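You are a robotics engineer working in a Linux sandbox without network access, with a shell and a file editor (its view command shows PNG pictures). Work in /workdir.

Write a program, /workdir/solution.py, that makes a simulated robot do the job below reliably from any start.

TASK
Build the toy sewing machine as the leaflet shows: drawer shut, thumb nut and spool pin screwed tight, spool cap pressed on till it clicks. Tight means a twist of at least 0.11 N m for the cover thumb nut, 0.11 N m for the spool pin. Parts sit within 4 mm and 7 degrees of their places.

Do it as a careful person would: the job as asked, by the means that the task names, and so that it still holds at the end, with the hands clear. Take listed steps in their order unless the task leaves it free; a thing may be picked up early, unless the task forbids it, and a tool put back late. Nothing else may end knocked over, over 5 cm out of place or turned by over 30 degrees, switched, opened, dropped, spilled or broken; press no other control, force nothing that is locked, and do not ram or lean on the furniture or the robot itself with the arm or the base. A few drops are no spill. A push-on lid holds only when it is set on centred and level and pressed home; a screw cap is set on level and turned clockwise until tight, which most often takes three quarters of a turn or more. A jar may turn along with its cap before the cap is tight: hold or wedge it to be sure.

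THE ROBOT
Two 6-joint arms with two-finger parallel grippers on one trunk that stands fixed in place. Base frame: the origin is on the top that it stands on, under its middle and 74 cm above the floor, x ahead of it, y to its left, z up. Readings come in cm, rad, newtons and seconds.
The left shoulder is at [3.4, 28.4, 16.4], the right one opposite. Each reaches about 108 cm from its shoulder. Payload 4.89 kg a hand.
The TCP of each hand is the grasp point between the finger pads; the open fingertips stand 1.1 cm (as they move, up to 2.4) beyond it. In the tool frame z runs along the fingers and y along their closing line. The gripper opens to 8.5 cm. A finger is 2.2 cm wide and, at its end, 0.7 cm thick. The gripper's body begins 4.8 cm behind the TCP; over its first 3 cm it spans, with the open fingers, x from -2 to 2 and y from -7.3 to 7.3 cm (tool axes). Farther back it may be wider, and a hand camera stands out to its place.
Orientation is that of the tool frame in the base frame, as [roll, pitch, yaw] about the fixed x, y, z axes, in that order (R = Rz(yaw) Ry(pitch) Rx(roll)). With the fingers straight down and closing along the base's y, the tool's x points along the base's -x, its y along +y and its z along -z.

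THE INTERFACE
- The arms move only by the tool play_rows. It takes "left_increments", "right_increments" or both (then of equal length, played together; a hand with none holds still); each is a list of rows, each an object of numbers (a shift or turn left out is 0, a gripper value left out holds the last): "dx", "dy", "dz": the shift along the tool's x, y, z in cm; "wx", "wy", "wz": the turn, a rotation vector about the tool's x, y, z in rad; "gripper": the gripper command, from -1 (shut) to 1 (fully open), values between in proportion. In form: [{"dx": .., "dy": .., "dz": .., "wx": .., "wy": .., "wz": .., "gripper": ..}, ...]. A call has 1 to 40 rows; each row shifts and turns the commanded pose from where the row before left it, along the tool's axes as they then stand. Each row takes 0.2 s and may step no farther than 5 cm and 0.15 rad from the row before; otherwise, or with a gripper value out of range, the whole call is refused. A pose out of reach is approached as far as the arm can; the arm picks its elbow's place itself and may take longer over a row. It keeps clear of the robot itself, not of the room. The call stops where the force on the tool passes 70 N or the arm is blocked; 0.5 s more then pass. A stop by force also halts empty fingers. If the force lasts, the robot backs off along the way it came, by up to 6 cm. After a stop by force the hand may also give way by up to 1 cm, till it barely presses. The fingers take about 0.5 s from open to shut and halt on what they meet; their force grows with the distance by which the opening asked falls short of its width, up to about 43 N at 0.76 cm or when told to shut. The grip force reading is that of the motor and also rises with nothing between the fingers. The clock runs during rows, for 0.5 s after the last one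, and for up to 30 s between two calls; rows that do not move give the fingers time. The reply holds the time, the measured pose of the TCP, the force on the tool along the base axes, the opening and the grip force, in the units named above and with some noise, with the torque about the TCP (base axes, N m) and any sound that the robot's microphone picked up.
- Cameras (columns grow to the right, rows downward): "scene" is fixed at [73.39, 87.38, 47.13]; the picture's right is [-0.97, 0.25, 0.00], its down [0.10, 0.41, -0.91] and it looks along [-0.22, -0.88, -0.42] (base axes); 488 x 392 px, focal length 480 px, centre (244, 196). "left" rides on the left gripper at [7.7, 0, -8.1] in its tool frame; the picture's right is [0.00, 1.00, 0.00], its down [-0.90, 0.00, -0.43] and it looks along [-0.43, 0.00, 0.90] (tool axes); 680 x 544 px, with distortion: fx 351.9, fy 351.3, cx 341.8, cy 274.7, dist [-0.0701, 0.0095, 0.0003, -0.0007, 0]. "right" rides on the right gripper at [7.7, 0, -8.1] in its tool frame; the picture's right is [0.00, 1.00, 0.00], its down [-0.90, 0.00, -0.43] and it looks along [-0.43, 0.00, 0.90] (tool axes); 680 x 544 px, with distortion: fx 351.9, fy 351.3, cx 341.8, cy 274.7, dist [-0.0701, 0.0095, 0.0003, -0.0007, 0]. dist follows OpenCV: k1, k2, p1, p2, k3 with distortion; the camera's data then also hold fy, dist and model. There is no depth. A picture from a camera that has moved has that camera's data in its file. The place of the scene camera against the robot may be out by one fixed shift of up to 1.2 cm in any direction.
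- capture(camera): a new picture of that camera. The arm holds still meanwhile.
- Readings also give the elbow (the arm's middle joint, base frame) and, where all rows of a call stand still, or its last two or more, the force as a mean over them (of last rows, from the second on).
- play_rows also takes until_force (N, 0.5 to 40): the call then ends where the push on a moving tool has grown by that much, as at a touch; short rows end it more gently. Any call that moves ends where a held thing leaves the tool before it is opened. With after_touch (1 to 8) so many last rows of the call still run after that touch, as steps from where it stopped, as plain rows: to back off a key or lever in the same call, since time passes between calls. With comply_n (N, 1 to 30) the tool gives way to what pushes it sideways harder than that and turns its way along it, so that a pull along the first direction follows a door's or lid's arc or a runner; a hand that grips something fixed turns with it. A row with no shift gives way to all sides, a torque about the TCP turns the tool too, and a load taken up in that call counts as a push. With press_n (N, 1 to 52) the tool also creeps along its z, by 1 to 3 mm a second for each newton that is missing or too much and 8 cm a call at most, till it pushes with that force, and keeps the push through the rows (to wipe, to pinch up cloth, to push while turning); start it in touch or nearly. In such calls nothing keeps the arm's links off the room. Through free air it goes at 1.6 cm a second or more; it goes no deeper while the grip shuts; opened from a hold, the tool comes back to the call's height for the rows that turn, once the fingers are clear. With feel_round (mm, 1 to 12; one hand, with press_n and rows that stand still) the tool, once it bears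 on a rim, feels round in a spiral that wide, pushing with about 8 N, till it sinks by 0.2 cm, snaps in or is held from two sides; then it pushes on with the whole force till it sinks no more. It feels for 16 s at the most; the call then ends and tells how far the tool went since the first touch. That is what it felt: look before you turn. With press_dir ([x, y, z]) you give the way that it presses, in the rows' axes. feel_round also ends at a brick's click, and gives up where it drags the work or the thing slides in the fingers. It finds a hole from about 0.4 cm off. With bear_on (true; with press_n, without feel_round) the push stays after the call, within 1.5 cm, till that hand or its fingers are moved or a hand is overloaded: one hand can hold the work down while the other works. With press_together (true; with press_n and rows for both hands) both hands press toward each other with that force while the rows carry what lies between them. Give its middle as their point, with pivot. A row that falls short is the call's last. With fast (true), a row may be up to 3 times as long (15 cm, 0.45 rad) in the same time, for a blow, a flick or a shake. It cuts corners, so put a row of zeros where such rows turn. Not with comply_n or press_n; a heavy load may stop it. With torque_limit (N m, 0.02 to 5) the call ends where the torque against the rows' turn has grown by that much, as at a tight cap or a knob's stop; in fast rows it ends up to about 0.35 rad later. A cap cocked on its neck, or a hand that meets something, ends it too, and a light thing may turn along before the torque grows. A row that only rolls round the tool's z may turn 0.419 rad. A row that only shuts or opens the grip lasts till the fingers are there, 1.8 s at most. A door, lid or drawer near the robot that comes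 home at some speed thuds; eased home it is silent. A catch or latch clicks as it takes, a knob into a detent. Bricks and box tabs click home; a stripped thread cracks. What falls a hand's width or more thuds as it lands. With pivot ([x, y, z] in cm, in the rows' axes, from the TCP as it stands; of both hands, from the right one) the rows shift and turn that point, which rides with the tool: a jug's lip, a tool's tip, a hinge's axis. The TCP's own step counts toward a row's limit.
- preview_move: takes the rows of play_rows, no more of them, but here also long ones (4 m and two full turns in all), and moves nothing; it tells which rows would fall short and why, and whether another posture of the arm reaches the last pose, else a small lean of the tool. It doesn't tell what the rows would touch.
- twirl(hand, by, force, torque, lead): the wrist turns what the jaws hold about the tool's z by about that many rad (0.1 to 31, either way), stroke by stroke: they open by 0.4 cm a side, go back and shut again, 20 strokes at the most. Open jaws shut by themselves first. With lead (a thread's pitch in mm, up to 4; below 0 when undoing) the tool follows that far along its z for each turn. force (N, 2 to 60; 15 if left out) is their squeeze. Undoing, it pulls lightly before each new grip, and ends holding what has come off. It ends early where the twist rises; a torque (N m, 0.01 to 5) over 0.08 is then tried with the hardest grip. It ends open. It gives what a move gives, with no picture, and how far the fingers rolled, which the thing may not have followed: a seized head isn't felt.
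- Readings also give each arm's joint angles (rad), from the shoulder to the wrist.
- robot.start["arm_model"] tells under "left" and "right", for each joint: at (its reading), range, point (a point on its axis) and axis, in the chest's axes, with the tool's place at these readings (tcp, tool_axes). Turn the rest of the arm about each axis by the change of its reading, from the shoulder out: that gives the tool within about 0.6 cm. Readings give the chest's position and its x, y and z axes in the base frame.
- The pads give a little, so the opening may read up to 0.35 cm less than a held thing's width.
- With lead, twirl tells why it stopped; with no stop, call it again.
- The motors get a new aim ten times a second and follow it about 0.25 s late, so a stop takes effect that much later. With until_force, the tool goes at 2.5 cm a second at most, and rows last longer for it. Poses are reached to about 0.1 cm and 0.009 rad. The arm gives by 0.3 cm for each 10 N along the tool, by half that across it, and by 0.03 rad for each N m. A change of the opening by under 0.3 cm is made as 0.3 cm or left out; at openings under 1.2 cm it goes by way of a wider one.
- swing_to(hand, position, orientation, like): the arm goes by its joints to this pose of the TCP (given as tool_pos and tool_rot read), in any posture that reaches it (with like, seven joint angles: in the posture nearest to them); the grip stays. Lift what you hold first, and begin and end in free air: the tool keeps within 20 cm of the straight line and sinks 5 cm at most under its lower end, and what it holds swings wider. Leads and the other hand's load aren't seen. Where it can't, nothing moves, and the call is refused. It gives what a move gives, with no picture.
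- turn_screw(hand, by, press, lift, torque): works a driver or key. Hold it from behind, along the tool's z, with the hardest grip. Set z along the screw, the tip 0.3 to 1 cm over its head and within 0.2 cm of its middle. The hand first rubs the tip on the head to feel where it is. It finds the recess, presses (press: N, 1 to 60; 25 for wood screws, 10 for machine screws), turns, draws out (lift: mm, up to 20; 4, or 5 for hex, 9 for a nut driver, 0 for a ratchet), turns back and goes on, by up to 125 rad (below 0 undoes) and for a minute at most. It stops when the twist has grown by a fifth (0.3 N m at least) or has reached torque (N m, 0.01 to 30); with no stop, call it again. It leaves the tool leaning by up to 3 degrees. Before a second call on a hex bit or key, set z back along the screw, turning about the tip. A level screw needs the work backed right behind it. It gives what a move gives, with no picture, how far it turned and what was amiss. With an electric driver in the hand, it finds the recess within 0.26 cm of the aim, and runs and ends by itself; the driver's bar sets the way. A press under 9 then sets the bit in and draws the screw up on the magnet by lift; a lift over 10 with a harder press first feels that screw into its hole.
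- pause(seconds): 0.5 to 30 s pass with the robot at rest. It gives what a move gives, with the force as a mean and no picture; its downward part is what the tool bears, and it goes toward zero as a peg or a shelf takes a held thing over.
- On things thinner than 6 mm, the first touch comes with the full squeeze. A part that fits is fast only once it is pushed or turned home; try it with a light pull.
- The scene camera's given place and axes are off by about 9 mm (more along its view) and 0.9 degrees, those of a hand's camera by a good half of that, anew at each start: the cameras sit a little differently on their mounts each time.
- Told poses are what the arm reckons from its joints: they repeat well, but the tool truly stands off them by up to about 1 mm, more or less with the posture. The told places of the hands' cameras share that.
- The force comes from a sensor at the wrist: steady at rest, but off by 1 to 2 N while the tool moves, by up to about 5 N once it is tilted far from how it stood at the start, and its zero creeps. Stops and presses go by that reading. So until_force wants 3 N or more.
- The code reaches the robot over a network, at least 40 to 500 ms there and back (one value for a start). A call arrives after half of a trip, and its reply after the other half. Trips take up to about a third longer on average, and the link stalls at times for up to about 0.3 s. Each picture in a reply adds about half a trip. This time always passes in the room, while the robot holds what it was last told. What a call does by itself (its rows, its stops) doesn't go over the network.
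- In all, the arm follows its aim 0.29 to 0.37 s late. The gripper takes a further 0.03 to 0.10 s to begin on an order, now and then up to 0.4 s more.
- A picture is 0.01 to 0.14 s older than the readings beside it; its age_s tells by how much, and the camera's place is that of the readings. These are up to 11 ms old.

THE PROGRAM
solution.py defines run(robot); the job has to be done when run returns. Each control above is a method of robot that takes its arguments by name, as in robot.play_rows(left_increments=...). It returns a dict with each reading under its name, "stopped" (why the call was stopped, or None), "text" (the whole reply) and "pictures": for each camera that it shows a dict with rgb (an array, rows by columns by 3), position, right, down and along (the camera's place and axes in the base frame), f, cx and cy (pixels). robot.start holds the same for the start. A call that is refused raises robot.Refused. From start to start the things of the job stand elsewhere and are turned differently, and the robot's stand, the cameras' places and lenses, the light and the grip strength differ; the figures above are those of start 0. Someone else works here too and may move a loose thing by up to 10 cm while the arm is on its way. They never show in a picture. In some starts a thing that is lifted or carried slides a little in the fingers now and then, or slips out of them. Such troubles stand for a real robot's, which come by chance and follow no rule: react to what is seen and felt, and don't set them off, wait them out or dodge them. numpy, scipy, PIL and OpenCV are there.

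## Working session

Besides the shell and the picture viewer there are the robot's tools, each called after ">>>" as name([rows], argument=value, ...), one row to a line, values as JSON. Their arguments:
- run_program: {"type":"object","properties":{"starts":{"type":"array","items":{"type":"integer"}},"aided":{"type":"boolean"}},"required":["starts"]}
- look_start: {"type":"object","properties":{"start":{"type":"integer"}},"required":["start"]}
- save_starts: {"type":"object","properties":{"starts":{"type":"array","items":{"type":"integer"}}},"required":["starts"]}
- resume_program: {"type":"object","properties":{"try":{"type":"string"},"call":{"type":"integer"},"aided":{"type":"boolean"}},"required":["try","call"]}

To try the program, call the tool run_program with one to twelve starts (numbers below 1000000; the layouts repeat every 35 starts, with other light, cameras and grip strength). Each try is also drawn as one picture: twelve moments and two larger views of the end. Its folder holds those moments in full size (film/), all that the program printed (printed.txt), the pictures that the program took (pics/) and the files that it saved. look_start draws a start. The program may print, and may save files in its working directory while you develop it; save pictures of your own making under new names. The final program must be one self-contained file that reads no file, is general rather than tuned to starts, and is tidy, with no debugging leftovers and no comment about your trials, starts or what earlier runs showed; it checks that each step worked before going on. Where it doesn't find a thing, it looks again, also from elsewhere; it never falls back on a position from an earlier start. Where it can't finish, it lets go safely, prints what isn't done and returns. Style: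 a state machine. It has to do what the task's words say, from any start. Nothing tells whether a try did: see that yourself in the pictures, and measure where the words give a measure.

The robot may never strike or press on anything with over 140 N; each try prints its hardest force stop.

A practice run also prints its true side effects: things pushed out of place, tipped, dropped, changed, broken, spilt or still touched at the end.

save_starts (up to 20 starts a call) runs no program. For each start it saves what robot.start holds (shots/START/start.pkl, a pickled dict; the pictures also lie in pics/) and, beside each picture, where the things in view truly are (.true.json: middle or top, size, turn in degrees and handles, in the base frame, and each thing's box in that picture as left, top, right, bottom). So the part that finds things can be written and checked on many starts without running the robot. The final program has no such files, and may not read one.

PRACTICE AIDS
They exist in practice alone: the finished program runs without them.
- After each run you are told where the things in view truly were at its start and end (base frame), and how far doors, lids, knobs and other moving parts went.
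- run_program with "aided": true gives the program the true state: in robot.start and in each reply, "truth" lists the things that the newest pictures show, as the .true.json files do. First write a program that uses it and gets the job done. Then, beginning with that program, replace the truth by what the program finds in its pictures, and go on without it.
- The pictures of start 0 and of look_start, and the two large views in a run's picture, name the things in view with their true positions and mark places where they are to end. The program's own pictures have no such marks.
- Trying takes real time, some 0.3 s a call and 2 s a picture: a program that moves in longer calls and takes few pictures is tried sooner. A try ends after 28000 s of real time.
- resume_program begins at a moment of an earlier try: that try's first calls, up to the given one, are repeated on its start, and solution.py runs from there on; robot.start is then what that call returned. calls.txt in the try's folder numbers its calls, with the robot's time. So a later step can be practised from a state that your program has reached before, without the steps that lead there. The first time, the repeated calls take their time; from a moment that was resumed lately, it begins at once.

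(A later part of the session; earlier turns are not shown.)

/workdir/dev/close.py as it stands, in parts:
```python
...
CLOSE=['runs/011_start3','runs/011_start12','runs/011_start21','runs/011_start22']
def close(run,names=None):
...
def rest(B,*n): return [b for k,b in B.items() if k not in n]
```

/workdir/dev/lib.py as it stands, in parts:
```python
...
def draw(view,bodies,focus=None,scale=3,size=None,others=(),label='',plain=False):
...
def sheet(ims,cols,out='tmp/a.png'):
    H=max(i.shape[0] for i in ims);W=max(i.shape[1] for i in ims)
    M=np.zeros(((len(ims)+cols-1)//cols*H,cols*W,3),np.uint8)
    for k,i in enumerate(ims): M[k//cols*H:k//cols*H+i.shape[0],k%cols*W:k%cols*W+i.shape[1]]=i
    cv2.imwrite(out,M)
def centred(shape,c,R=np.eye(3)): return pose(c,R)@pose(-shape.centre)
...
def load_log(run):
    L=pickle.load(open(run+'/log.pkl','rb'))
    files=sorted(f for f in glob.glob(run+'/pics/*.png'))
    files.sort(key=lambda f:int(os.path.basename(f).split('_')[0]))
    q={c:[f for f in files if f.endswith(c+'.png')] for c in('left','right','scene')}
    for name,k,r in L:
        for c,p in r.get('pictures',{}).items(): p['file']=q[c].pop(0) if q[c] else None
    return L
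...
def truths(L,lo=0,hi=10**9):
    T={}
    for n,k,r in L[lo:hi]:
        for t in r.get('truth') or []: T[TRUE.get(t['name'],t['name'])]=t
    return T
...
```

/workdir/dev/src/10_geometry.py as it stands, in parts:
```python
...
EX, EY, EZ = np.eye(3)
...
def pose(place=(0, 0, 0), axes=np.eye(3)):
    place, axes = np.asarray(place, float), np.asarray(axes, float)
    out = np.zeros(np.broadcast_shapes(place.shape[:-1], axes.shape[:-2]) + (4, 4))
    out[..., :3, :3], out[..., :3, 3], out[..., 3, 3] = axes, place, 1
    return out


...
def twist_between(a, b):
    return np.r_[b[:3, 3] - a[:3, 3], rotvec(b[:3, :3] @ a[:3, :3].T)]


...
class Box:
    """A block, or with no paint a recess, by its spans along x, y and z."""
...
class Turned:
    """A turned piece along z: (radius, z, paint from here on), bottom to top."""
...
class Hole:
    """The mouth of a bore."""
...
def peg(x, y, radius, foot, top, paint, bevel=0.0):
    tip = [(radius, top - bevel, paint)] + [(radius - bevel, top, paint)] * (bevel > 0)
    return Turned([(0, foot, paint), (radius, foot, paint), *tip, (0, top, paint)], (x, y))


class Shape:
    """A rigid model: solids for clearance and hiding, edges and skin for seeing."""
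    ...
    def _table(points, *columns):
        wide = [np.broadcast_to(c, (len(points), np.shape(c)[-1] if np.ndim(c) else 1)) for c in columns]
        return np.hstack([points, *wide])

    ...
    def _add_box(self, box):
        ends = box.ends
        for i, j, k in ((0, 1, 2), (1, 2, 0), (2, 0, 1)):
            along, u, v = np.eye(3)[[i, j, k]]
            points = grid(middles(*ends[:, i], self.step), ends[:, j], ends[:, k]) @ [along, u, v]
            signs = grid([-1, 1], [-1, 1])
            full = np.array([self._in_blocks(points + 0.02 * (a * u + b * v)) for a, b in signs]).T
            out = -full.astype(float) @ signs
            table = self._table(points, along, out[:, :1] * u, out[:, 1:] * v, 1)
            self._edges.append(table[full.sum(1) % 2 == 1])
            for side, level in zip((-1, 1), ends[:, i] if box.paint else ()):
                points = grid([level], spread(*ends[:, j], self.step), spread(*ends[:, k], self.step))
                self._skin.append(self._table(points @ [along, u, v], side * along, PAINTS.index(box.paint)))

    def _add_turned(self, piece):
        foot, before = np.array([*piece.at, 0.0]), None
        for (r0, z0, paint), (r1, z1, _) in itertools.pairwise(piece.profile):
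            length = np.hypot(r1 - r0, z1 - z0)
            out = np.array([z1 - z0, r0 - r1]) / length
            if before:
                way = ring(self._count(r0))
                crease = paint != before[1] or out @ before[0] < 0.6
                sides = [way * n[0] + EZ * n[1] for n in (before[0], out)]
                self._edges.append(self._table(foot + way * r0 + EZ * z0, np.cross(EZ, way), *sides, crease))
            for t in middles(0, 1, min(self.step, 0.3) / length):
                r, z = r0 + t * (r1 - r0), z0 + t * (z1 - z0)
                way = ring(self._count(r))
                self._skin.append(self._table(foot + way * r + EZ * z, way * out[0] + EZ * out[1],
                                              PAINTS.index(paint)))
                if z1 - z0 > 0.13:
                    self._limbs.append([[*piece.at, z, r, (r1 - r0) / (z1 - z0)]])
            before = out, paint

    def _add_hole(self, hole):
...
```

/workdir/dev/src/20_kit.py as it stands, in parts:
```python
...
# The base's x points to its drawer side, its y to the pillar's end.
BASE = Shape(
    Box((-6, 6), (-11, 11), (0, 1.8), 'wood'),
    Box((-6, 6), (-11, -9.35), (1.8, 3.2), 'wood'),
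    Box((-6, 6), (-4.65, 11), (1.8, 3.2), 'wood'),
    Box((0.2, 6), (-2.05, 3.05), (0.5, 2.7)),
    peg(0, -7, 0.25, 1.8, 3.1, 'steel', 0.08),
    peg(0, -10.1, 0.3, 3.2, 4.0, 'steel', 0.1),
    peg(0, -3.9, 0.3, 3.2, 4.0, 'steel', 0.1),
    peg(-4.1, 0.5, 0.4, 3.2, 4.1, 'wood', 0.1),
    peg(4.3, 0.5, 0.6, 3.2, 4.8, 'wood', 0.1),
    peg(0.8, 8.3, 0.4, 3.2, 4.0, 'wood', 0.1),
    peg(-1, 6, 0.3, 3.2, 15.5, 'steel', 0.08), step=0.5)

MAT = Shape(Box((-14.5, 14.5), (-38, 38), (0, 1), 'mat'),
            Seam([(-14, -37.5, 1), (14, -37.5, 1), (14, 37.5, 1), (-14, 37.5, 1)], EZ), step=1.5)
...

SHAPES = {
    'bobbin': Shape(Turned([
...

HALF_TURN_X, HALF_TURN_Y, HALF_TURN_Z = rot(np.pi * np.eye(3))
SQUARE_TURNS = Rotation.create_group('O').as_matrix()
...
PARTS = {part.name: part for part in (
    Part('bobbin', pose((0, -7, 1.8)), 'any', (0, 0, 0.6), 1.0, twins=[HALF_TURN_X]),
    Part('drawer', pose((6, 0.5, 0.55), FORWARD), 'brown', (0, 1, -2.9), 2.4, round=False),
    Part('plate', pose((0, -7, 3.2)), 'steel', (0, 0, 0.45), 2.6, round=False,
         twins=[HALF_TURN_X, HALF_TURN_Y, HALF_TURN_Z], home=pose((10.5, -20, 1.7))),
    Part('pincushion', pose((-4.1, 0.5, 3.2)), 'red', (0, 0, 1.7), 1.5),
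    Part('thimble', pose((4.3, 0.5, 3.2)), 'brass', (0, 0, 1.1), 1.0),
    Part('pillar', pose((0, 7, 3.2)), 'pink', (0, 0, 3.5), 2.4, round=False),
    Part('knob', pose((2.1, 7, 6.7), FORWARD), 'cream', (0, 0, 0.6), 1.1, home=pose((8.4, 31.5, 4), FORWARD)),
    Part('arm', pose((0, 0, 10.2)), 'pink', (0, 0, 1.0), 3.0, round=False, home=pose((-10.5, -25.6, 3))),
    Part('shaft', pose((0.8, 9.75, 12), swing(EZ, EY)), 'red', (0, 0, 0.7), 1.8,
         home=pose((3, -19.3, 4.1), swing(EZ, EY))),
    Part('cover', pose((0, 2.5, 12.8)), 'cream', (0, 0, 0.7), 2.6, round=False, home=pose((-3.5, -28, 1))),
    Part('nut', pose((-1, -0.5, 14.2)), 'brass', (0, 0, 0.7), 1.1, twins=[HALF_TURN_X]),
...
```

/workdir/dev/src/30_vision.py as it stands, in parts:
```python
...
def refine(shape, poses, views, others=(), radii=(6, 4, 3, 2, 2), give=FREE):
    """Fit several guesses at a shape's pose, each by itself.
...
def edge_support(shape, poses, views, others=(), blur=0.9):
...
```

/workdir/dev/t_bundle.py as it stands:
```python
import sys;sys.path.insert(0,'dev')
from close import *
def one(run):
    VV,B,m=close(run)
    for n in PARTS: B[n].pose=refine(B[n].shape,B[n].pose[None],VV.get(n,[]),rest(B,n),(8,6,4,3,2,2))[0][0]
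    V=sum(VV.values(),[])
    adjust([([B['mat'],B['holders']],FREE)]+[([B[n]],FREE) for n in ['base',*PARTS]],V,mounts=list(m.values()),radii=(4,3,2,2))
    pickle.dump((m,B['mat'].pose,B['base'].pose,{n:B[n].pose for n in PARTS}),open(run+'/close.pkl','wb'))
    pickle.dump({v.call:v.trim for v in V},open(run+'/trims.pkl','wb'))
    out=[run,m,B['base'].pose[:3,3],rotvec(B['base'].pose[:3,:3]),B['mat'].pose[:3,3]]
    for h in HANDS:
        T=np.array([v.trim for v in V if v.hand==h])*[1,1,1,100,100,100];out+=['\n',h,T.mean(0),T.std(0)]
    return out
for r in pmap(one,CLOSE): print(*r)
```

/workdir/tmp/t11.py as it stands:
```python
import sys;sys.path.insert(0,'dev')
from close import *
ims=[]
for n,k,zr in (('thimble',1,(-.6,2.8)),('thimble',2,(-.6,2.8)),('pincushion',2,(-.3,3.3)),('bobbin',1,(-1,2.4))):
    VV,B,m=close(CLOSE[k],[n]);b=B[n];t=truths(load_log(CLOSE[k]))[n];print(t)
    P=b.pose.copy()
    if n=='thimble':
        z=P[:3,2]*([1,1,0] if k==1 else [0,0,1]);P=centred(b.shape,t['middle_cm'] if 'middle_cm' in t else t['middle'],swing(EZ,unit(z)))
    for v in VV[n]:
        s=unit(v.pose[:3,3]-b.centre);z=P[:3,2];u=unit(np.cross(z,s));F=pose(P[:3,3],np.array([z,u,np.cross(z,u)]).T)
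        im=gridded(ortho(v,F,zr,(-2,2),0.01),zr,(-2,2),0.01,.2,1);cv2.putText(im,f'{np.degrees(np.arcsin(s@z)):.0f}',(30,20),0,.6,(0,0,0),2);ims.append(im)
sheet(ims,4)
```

View /workdir/tmp/a.png

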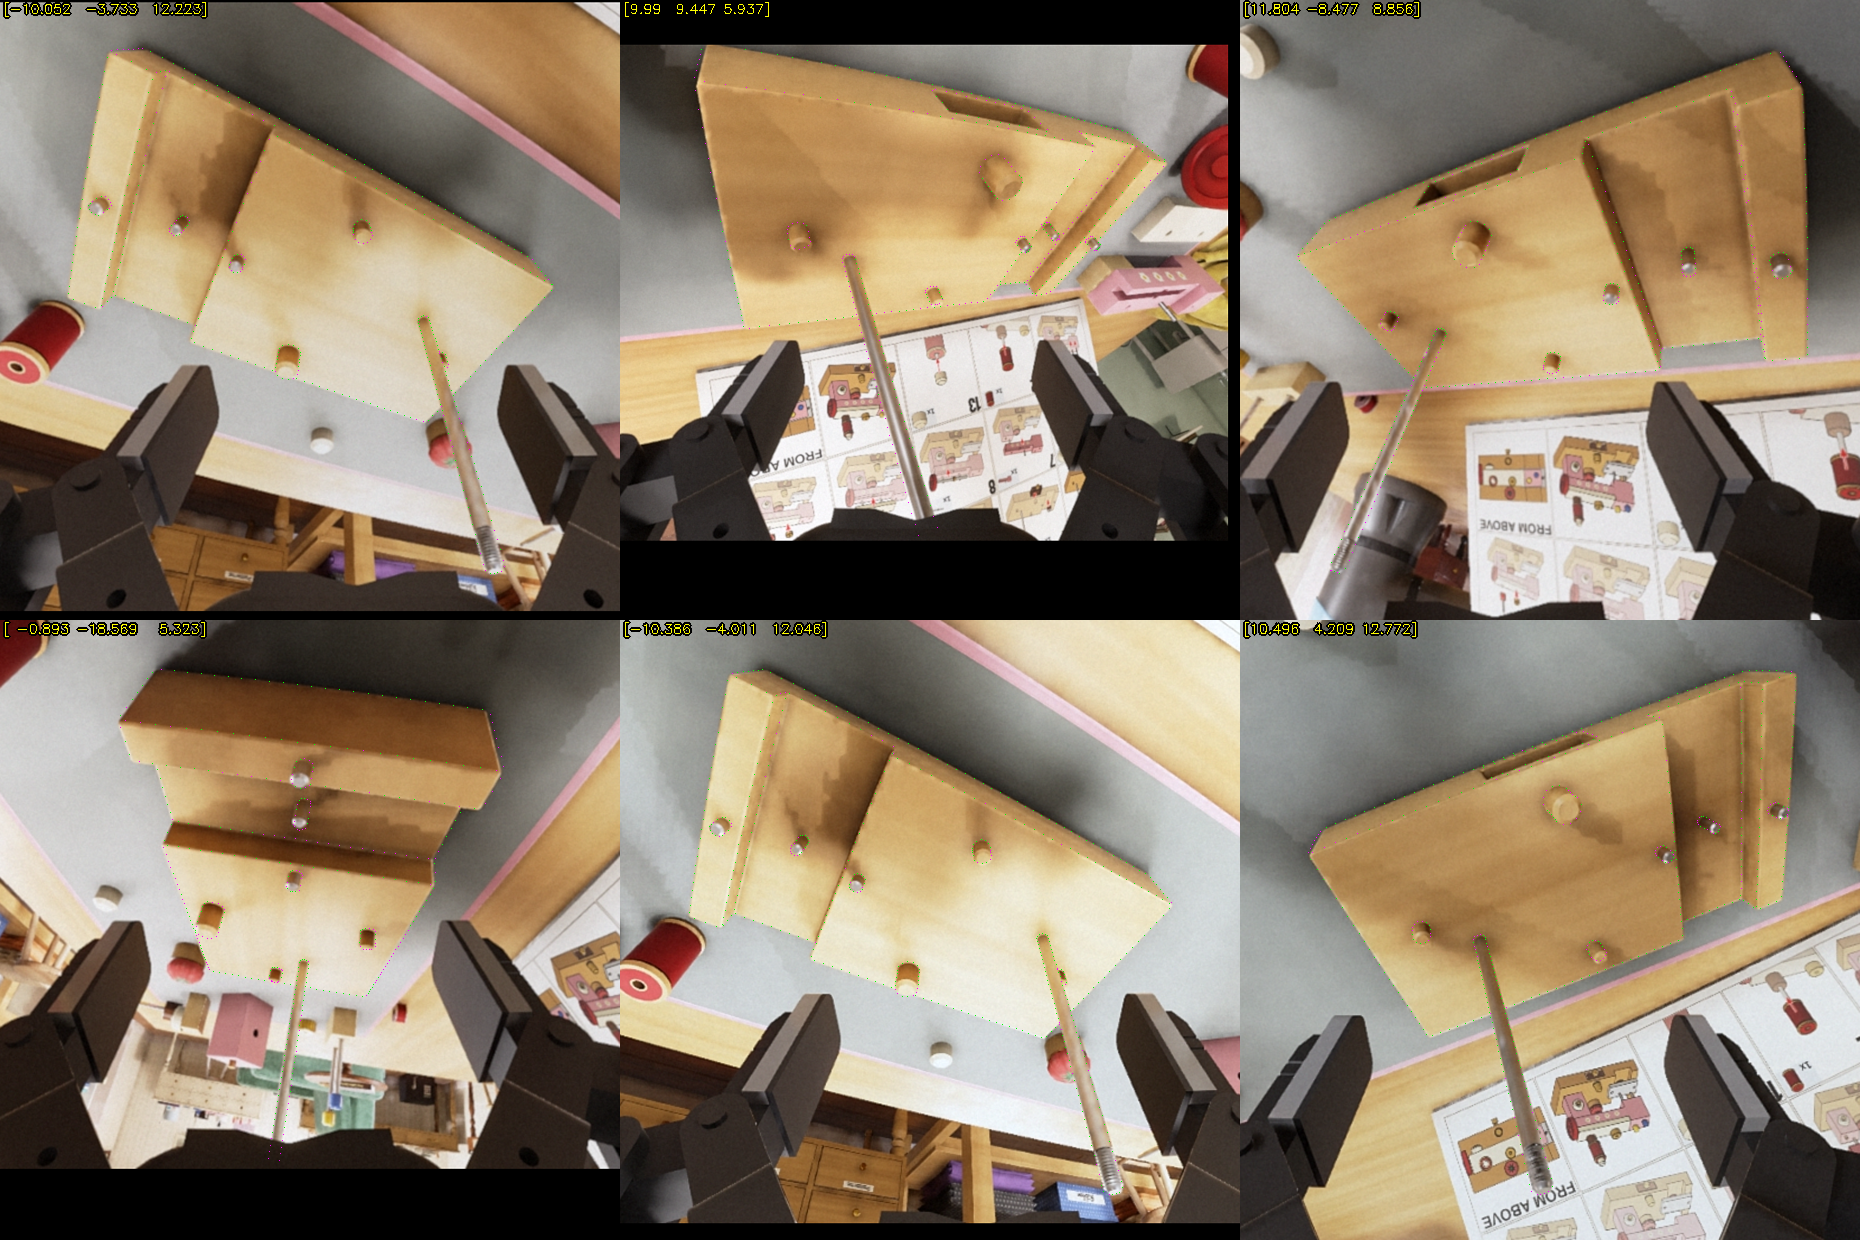

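```bash
cd /workdir && rm tmp/a.png; sed -i "s/t\['middle_cm'\] if 'middle_cm' in t else t\['middle'\]/t['centre']/" tmp/t11.py && echo "print({n:t['size'] for n,t in truths(load_log(CLOSE[0])).items()})" >> tmp/t11.py && python3 tmp/t11.py
```

```text
{'name': 'toy thimble', 'centre': [66.6, -2.4, 0.9], 'size': [1.9, 1.9, 2.2], 'yaw': 87.0, 'tilt': 89, 'foot_top_z': [-0.4, 2.3]}
{'name': 'toy thimble', 'centre': [61.5, 37.9, 2.1], 'size': [1.9, 1.9, 2.2], 'yaw': -97.0, 'tilt': 0, 'foot_top_z': [1.0, 3.2]}
{'name': 'toy pincushion', 'centre': [66.1, 32.9, 1.6], 'size': [3.3, 3.3, 3.0], 'yaw': -92.0, 'tilt': 89, 'foot_top_z': [-0.5, 3.6]}
{'name': 'toy bobbin', 'centre': [33.4, 24.5, 1.0], 'size': [2.1, 2.0, 1.2], 'yaw': 91.0, 'tilt': 90, 'foot_top_z': [-0.4, 2.4]}
{'drawer': [4.9, 7.5, 2.0], 'bobbin': [2.1, 2.0, 1.2], 'plate': [7.6, 4.8, 0.9], 'thimble': [1.9, 1.9, 2.2], 'pincushion': [3.3, 3.3, 3.0], 'pillar': [5.0, 4.2, 7.8], 'knob': [2.8, 2.8, 3.0], 'arm': [19.2, 4.2, 7.1], 'shaft': [14.0, 5.6, 5.6], 'cover': [14.0, 4.2, 1.4], 'needle bar': [1.4, 1.4, 9.9], 'presser bar': [1.4, 1.4, 11.3], 'spool': [3.1, 2.9, 4.4], 'nut': [2.5, 2.4, 1.4], 'pin': [2.5, 2.5, 7.4], 'cap': [1.8, 1.8, 1.4]}
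```

View /workdir/tmp/a.png

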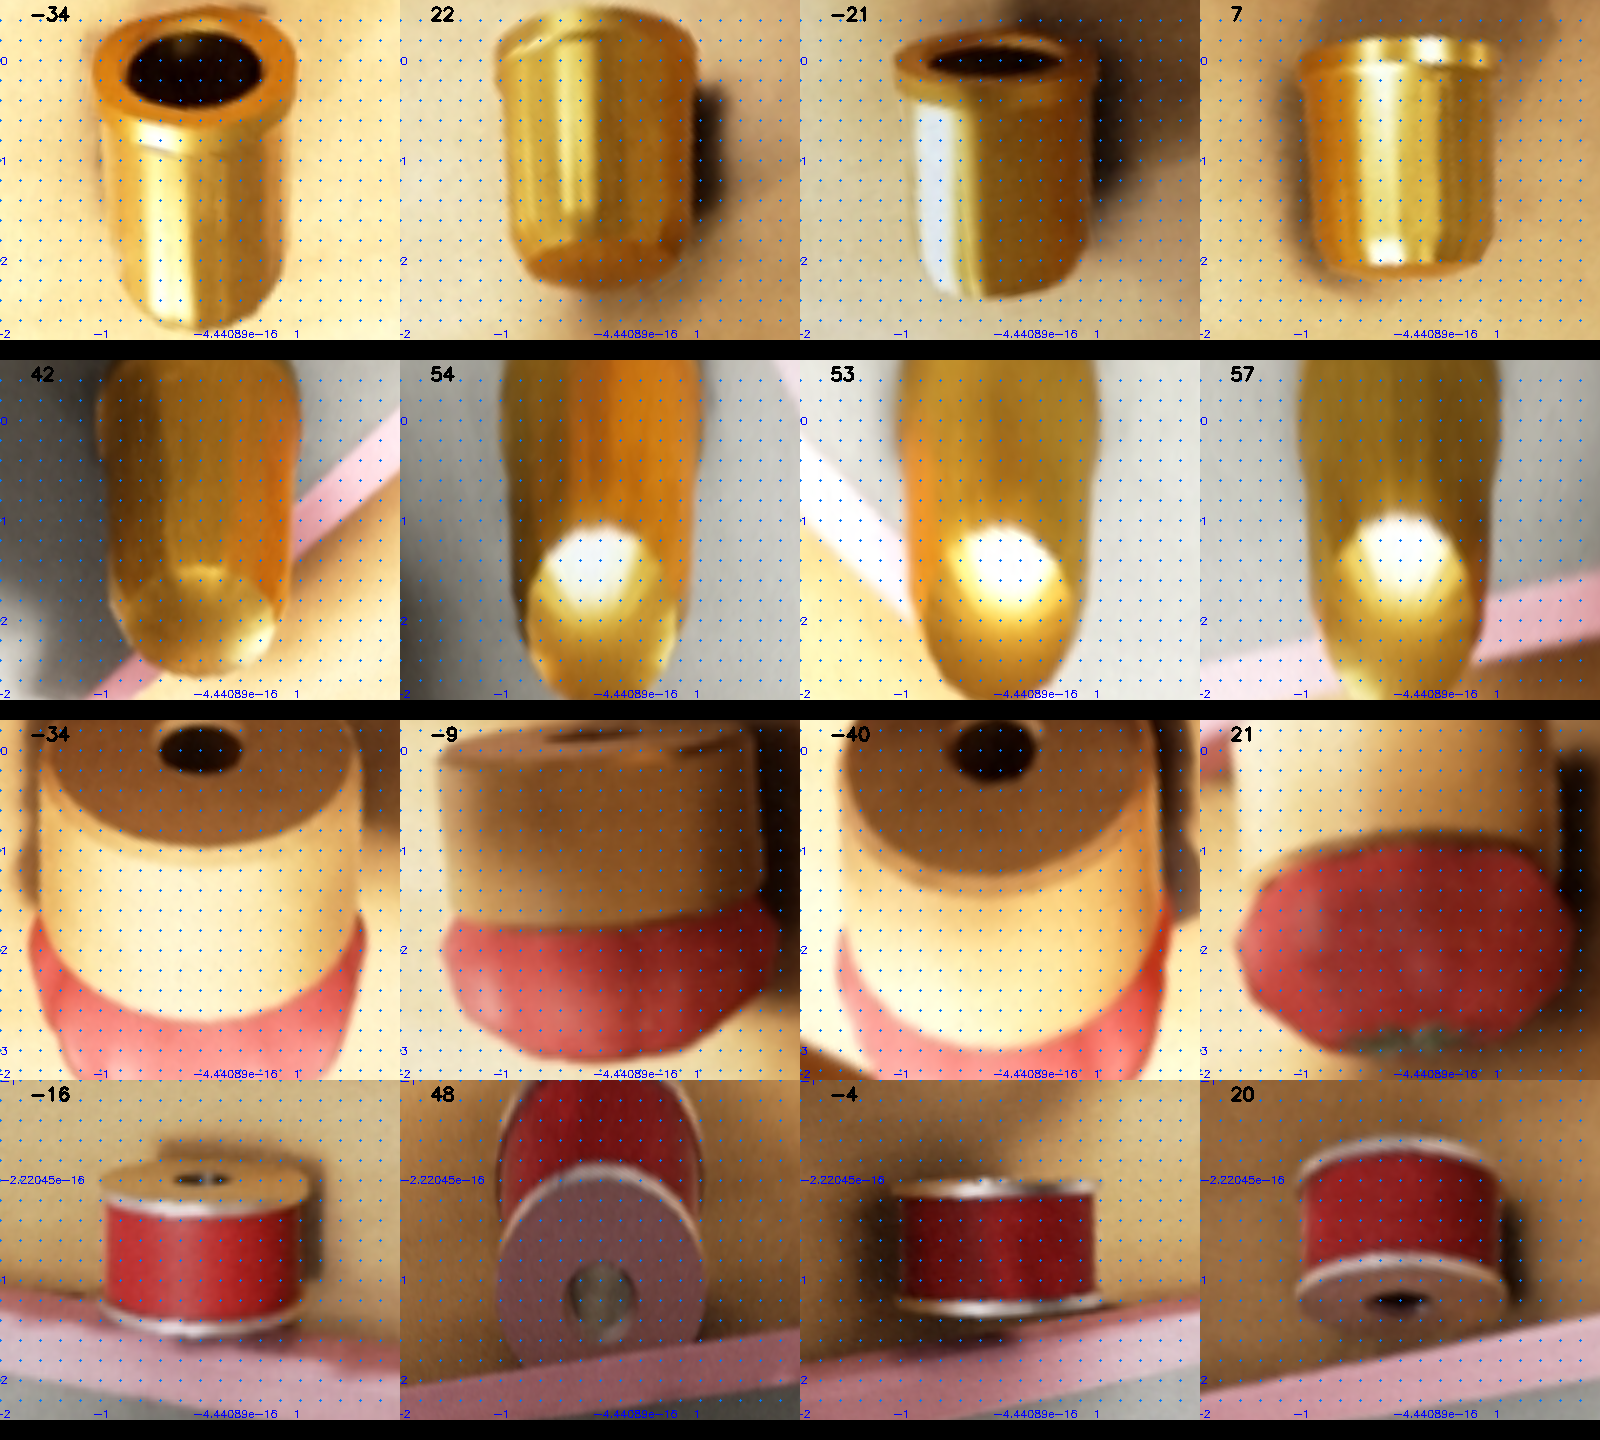

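```bash
cd /workdir && python3 - <<'E'
import re
p='dev/src/20_kit.py';s=open(p).read()
a=s.index("BASE = Shape(");b=s.index("MAT = Shape(")
s=s[:a]+'''BASE = Shape(
    Box((-6, 6), (-11, 11), (0, 2), 'wood'),
    Box((-6, 6), (-11, -9.3), (2, 3.4), 'wood'),
    Box((-6, 6), (-4.7, 11), (2, 3.4), 'wood'),
    Box((0.2, 6), (-2, 3), (0.5, 2.6)),
    peg(0, -7, 0.25, 2, 3.1, 'steel', 0.1),
    peg(0, -10.1, 0.29, 3.4, 4.15, 'steel', 0.12),
    peg(0, -3.9, 0.29, 3.4, 4.15, 'steel', 0.12),
    peg(-4.1, 0.5, 0.39, 3.4, 4.4, 'wood', 0.12),
    peg(4.3, 0.5, 0.6, 3.4, 4.85, 'wood', 0.12),
    peg(0.8, 8.3, 0.39, 3.4, 4.3, 'wood', 0.12),
    peg(-1, 6, 0.29, 3.4, 15.6, 'steel', 0.08), step=0.45)

'''+s[b:]
a=s.index("SHAPES = {");b=s.index("HALF_TURN_X, HALF")
s=s[:a]+'''

def bar(length, paint):
    return Shape(Turned([(0, -length, 'steel'), (0.29, -length, 'steel'), (0.29, 0, paint), (0.52, 0.02, paint),
                         (0.69, 0.25, paint), (0.69, 1.28, paint), (0.5, 1.47, paint), (0, 1.5, '')]), step=0.22)


SHAPES = {
    'bobbin': Shape(Turned([
        (0, 0, 'dark'), (0.3, 0, 'steel'), (1.03, 0, 'steel'), (1.03, 0.12, 'steel'), (0.98, 0.12, 'red'),
        (0.98, 1.08, 'steel'), (1.03, 1.08, 'steel'), (1.03, 1.2, 'steel'), (0.3, 1.2, 'dark'),
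        (0, 1.2, '')]), step=0.22),
    'drawer': Shape(
        Box((-2.45, 2.45), (0, 2), (-5.85, 0), 'brown'),
        Box((-2.12, 2.12), (0.3, 2), (-5.5, -0.35)),
        Turned([(0, 0, 'brass'), (0.32, 0, 'brass'), (0.32, 0.63, 'brass'), (0.7, 0.63, 'brass'),
                (0.7, 1.48, 'brass'), (0.55, 1.63, 'brass'), (0, 1.63, '')], (0, 1)), step=0.35),
    'plate': Shape(
        Box((-2.4, 2.4), (-3.8, 3.8), (0, 0.9), 'steel'),
        *[Hole((0, y, z), way, 0.35) for y in (-3.1, 3.1) for z, way in ((0, -EZ), (0.9, EZ))], step=0.4),
    'pincushion': Shape(Turned([
        (0, 0, 'dark'), (0.45, 0, 'wood'), (1.5, 0, 'wood'), (1.59, 0.15, 'wood'), (1.59, 1.58, 'red'),
        (1.54, 1.6, 'red'), (1.68, 1.98, 'red'), (1.54, 2.52, 'red'), (0.85, 3.03, 'red'), (0, 3.03, '')])),
    'thimble': Shape(Turned([
        (0, 0, 'dark'), (0.66, 0, 'brass'), (0.99, 0, 'brass'), (0.99, 0.22, 'brass'), (0.94, 0.27, 'brass'),
        (0.9, 1.72, 'brass'), (0.76, 2.02, 'brass'), (0, 2.2, '')]), step=0.2),
    'pillar': Shape(
        Box((-2.1, 2.1), (-2.5, 2.5), (0, 7), 'pink'),
        peg(0.8, 1.3, 0.39, 7, 7.8, 'wood', 0.12),
        Hole((-1, -1, 7), EZ, 0.35), Hole((-1, -1, 0), -EZ, 0.35), Hole((0.8, 1.3, 0), -EZ, 0.45),
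        Hole((2.1, 0, 3.8), EX, 0.45), step=0.4),
    'knob': Shape(Turned([
        (0, -1.5, 'wood'), (0.4, -1.5, 'wood'), (0.4, 0, 'cream'), (1.3, 0, 'cream'), (1.4, 0.1, 'cream'),
        (1.4, 1.02, 'cream'), (1.16, 1.25, 'cream'), (0.9, 1.27, 'cream'), (0.9, 1.44, 'cream'),
        (0.59, 1.44, 'brass'), (0.54, 1.57, 'brass'), (0, 1.57, '')]), step=0.25),
    'arm': Shape(
        Box((-2.1, 2.1), (-9.7, -4.55), (-2, 4), 'pink'),
        Box((-2.1, 2.1), (-4.55, 9.5), (0, 2.6), 'pink'),
        Box((0.35, 1.25), (-3, 9.5), (1.4, 2.6)),
        Box((0, 1.6), (1.95, 2.85), (1.1, 2.6)),
        peg(-1, -0.5, 0.28, 2.6, 5.1, 'steel', 0.08),
        Hole((-1, 6, 2.6), EZ, 0.35), Hole((-1, 6, 0), -EZ, 0.35), Hole((0.8, 8.3, 0), -EZ, 0.45),
        *[Hole((x, y, z), way, 0.35) for x, y in ((-0.7, -5.9), (0.7, -8.2))
          for z, way in ((-2, -EZ), (4, EZ))], step=0.45),
    'shaft': Shape(Turned([
        (0, -12.62, 'steel'), (0.4, -12.62, 'steel'), (0.4, -7.75, 'brass'), (0.71, -7.75, 'brass'),
        (0.71, -6.95, 'brass'), (0.4, -6.95, 'steel'), (0.4, 0, 'red'), (2.6, 0, 'red'), (2.8, 0.2, 'red'),
        (2.8, 1.2, 'red'), (2.6, 1.4, 'red'), (0, 1.4, '')]), step=0.35),
    'cover': Shape(
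        Box((-2.1, 2.1), (-7, 7), (0, 1.4), 'cream'),
        *[Hole((-1, y, z), way, 0.35) for y in (-3, 3.5) for z, way in ((0, -EZ), (1.4, EZ))], step=0.45),
    'pin': Shape(Turned([
        (0, 0, 'dark'), (0.32, 0, 'brown'), (1.23, 0, 'brown'), (1.23, 2.08, 'brown'), (0.29, 2.08, 'steel'),
        (0.29, 6.6, 'steel'), (0.23, 6.65, 'steel'), (0.23, 7.38, 'steel'), (0, 7.38, '')]), step=0.25),
    'nut': Shape(Turned([
        (0, 0, 'dark'), (0.32, 0, 'brass'), (1.14, 0, 'brass'), (1.22, 0.12, 'brass'), (1.22, 1.28, 'brass'),
        (1.14, 1.4, 'brass'), (0.32, 1.4, 'dark'), (0, 1.4, '')]), step=0.25),
    'needle bar': bar(8.4, 'blue'),
    'presser bar': bar(9.8, 'yellow'),
    'spool': Shape(Turned([
        (0, 0, 'dark'), (0.34, 0, 'red'), (1.24, 0, 'wood'), (1.49, 0.03, 'wood'), (1.49, 0.42, 'wood'),
        (1.44, 0.42, 'red'), (1.44, 3.98, 'wood'), (1.49, 3.98, 'wood'), (1.49, 4.37, 'wood'),
        (1.24, 4.4, 'red'), (0.34, 4.4, 'dark'), (0, 4.4, '')])),
    'cap': Shape(Turned([
        (0, 0, 'dark'), (0.3, 0, 'cream'), (0.9, 0, 'cream'), (0.9, 1.11, 'cream'), (0.6, 1.42, 'cream'),
        (0, 1.42, '')]), step=0.2),
}

'''+s[b:]
for o,n in [("pose((0, -7, 1.8))","pose((0, -7, 2))"),("pose((0, -7, 3.2))","pose((0, -7, 3.4))"),("0.5, 3.2))","0.5, 3.4))"),("pose((0, 7, 3.2))","pose((0, 7, 3.4))"),("(2.1, 7, 6.7)","(2.1, 7, 7.2)"),("(0, 0, 10.2)","(0, 0, 10.4)"),("(0.8, 9.75, 12)","(0.8, 9.75, 12.2)"),("2.5, 12.8)","2.5, 13)"),("14.2)","14.4)"),("-8.05","-8.2"),("-5.75","-5.9"),("16.3)","16.5)"),("20.7)","21)"),("9.45)","9.4)"),("10.85)","10.8)"),("-25.6, 3)","-25.5, 3)"),("(3, -19.3, 4.1)","(3, -19.25, 4.1)"),("(8.4, 31.5, 4)","(8.45, 31.5, 4)")]:
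    assert o in s,o
    s=s.replace(o,n)
open(p,'w').write(s)
p='dev/src/10_geometry.py';s=open(p).read()
s=s.replace("            table = self._table(points, along, out[:, :1] * u, out[:, 1:] * v, 1)\n","            rounded = points - 0.025 * out @ [u, v]\n            table = self._table(rounded, along, out[:, :1] * u, out[:, 1:] * v, 1)\n")
s=s.replace("out @ before[0] < 0.6","out @ before[0] < 0.75 and max(length, before[2]) > 0.2")
s=s.replace("before = out, paint\n","before = out, paint, length\n")
open(p,'w').write(s)
E
grep -n "crease = " dev/src/10_geometry.py; python3 dev/t_bundle.py | grep runs; cat > tmp/t12.py <<'E'
import sys;sys.path.insert(0,'dev')
from close import *
R={}
for run in CLOSE:
    VV,B,m=close(run);T=truths(load_log(run))
    for n in PARTS:
        if n in VV: b=B[n];R.setdefault(n,[]).append(f"{edge_support(b.shape,b.pose[None],VV[n],rest(B,n))[0][0]:.2f} {np.round(b.centre-T[n]['centre'],2)} {np.degrees(np.arccos(min(1,b.pose[2,2]))):.0f}/{T[n]['tilt']}")
for n in R: print(n,*R[n])
E
python3 tmp/t12.py
```

```text
201:                crease = paint != before[1] or out @ before[0] < 0.75 and max(length, before[2]) > 0.2
257:        point, tangent, side_a, side_b, crease = np.split(self.edges, [3, 6, 9, 12], axis=1)
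runs/011_start3 {'left': array([ 0.137, -0.47 , -0.374,  0.003,  0.007,  0.003]), 'right': array([ 0.119, -0.247,  0.305,  0.004,  0.004, -0.007])} [45.508 -4.98   0.985] [ 0.    -0.001 -0.001] [49.011 -4.984  0.013] 
runs/011_start12 {'left': array([ 0.077,  0.696,  0.08 ,  0.004, -0.001,  0.001]), 'right': array([ 0.065,  0.026, -0.123, -0.004, -0.003,  0.003])} [45.486  0.021  0.975] [ 0.    -0.    -0.001] [48.978  0.008 -0.003] 
runs/011_start21 {'left': array([ 0.464, -0.077, -0.088, -0.006,  0.004,  0.003]), 'right': array([ 0.155,  0.081, -0.21 ,  0.004,  0.   , -0.003])} [45.513 10.009  0.981] [-0.001 -0.001 -0.   ] [49.017 10.002  0.013] 
runs/011_start22 {'left': array([-0.039, -0.243,  0.631,  0.006, -0.003, -0.004]), 'right': array([ 0.1  , -0.048, -1.069,  0.002, -0.003, -0.001])} [45.487 -5.003  0.989] [-0. -0. -0.] [48.977 -5.009  0.014] 
drawer 0.50 [-0.03 -0.02 -0.01] 90/0 0.47 [ 0.   -0.01  0.02] 99/13 0.50 [-0.02  0.04  0.01] 90/0 0.47 [-0.04  0.02 -0.04] 77/14
plate 0.70 [ 0.01  0.01 -0.06] 0/0 0.72 [-0.02  0.01 -0.08] 0/0 0.73 [ 0.03  0.02 -0.04] 0/0 0.70 [-0.02 -0.01 -0.07] 0/0
pincushion 0.47 [0.02 0.02 0.05] 0/0 0.45 [-0.01  0.01  0.02] 1/0 0.54 [-0.05 -0.01 -0.06] 88/89 0.39 [-0.02 -0.    0.02] 1/0
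thimble 0.28 [-0.02 -0.01 -0.29] 2/0 0.46 [-0.1   0.    0.01] 89/89 0.34 [-0.01  0.01 -0.38] 4/0 0.32 [-0.02 -0.02 -0.37] 5/0
pillar 0.67 [ 0.03 -0.03  0.01] 90/90 0.59 [-0.    0.01 -0.05] 0/0 0.65 [ 0.02  0.02 -0.02] 0/0 0.63 [-0.03  0.   -0.03] 0/0
knob 0.54 [ 0.14  0.01 -0.03] 92/93 0.50 [ 0.12  0.01 -0.05] 92/93 0.49 [ 0.12 -0.01 -0.05] 93/93 0.52 [ 0.09 -0.   -0.05] 93/93
arm 0.72 [-0.01 -0.04  0.03] 12/12 0.70 [-0.03  0.01 -0.05] 0/0 0.74 [ 0.01 -0.   -0.04] 0/0 0.72 [ 0.01 -0.05 -0.01] 8/8
shaft 0.64 [-0.    0.05 -0.  ] 90/0 0.63 [-0.03  0.04 -0.01] 90/0 0.63 [0.02 0.04 0.02] 90/0 0.58 [-0.03 -0.05 -0.01] 84/6
cover 0.73 [-0.01  0.02 -0.02] 0/0 0.78 [-0.04  0.01 -0.01] 0/0 0.74 [ 0.01  0.   -0.  ] 1/0 0.82 [-0.02 -0.01  0.02] 1/0
nut 0.67 [ 0.04 -0.02  0.01] 29/29 0.62 [ 0.    0.   -0.04] 1/0 0.56 [ 0.    0.   -0.06] 0/0 0.61 [-0.05  0.01  0.  ] 31/30
pin 0.50 [ 0.01 -0.02 -0.  ] 90/90 0.48 [0.06 0.   0.  ] 90/90 0.45 [ 0.03  0.03 -0.02] 90/90 0.49 [-0.07 -0.05 -0.05] 89/89
needle bar 0.60 [ 0.01  0.02 -0.04] 0/0 0.60 [ 0.    0.02 -0.05] 0/0 0.60 [ 0.01  0.02 -0.05] 0/0 0.66 [-0.02 -0.01 -0.03] 0/0
presser bar 0.61 [ 0.01  0.02 -0.04] 0/0 0.62 [ 0.    0.02 -0.04] 0/0 0.54 [-0.    0.   -0.06] 0/0 0.65 [-0.02 -0.01 -0.05] 0/0
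spool 0.53 [ 0.05 -0.06 -0.03] 90/90 0.69 [-0.02 -0.01  0.02] 0/0 0.62 [-0.02 -0.03 -0.12] 89/90 0.69 [-0.03  0.01  0.02] 0/0
cap 0.71 [0.01 0.01 0.01] 0/0 0.70 [ 0.    0.   -0.02] 0/0 0.70 [0.02 0.02 0.01] 0/0 0.66 [-0.01 -0.01 -0.01] 0/0
bobbin 0.56 [-0.01  0.03 -0.  ] 90/90 0.58 [ 0.    0.01 -0.01] 1/0 0.61 [-0.03 -0.01 -0.  ] 1/0
```

```bash
cd /workdir && cat > tmp/t13.py <<'E'
import sys;sys.path.insert(0,'dev')
from close import *
ims=[]
for run in CLOSE[:1]+CLOSE[2:]:
    n='thimble';VV,B,m=close(run,[n]);T=truths(load_log(run));b=B[n]
    P=centred(b.shape,T[n]['centre']);print(edge_support(b.shape,P[None],VV[n],rest(B,n)));b.pose=P
    P,s,_=refine(b.shape,P[None],VV[n],rest(B,n),(3,2,2));print(s,twist_between(b.pose,P[0]))
    ims+=[draw(v,[b],b,size=300,others=rest(B,n)) for v in VV[n]]
sheet(ims,6)
E
python3 tmp/t13.py
```

```text
(array([0.364]), array([387.]))
[0.392] [-0.005 -0.003 -0.011 -0.014  0.007  0.   ]
(array([0.344]), array([395.]))
[0.471] [-0.008 -0.005 -0.084 -0.014  0.001 -0.   ]
(array([0.336]), array([388.]))
[0.444] [-0.017 -0.009 -0.055 -0.001 -0.008  0.   ]
```

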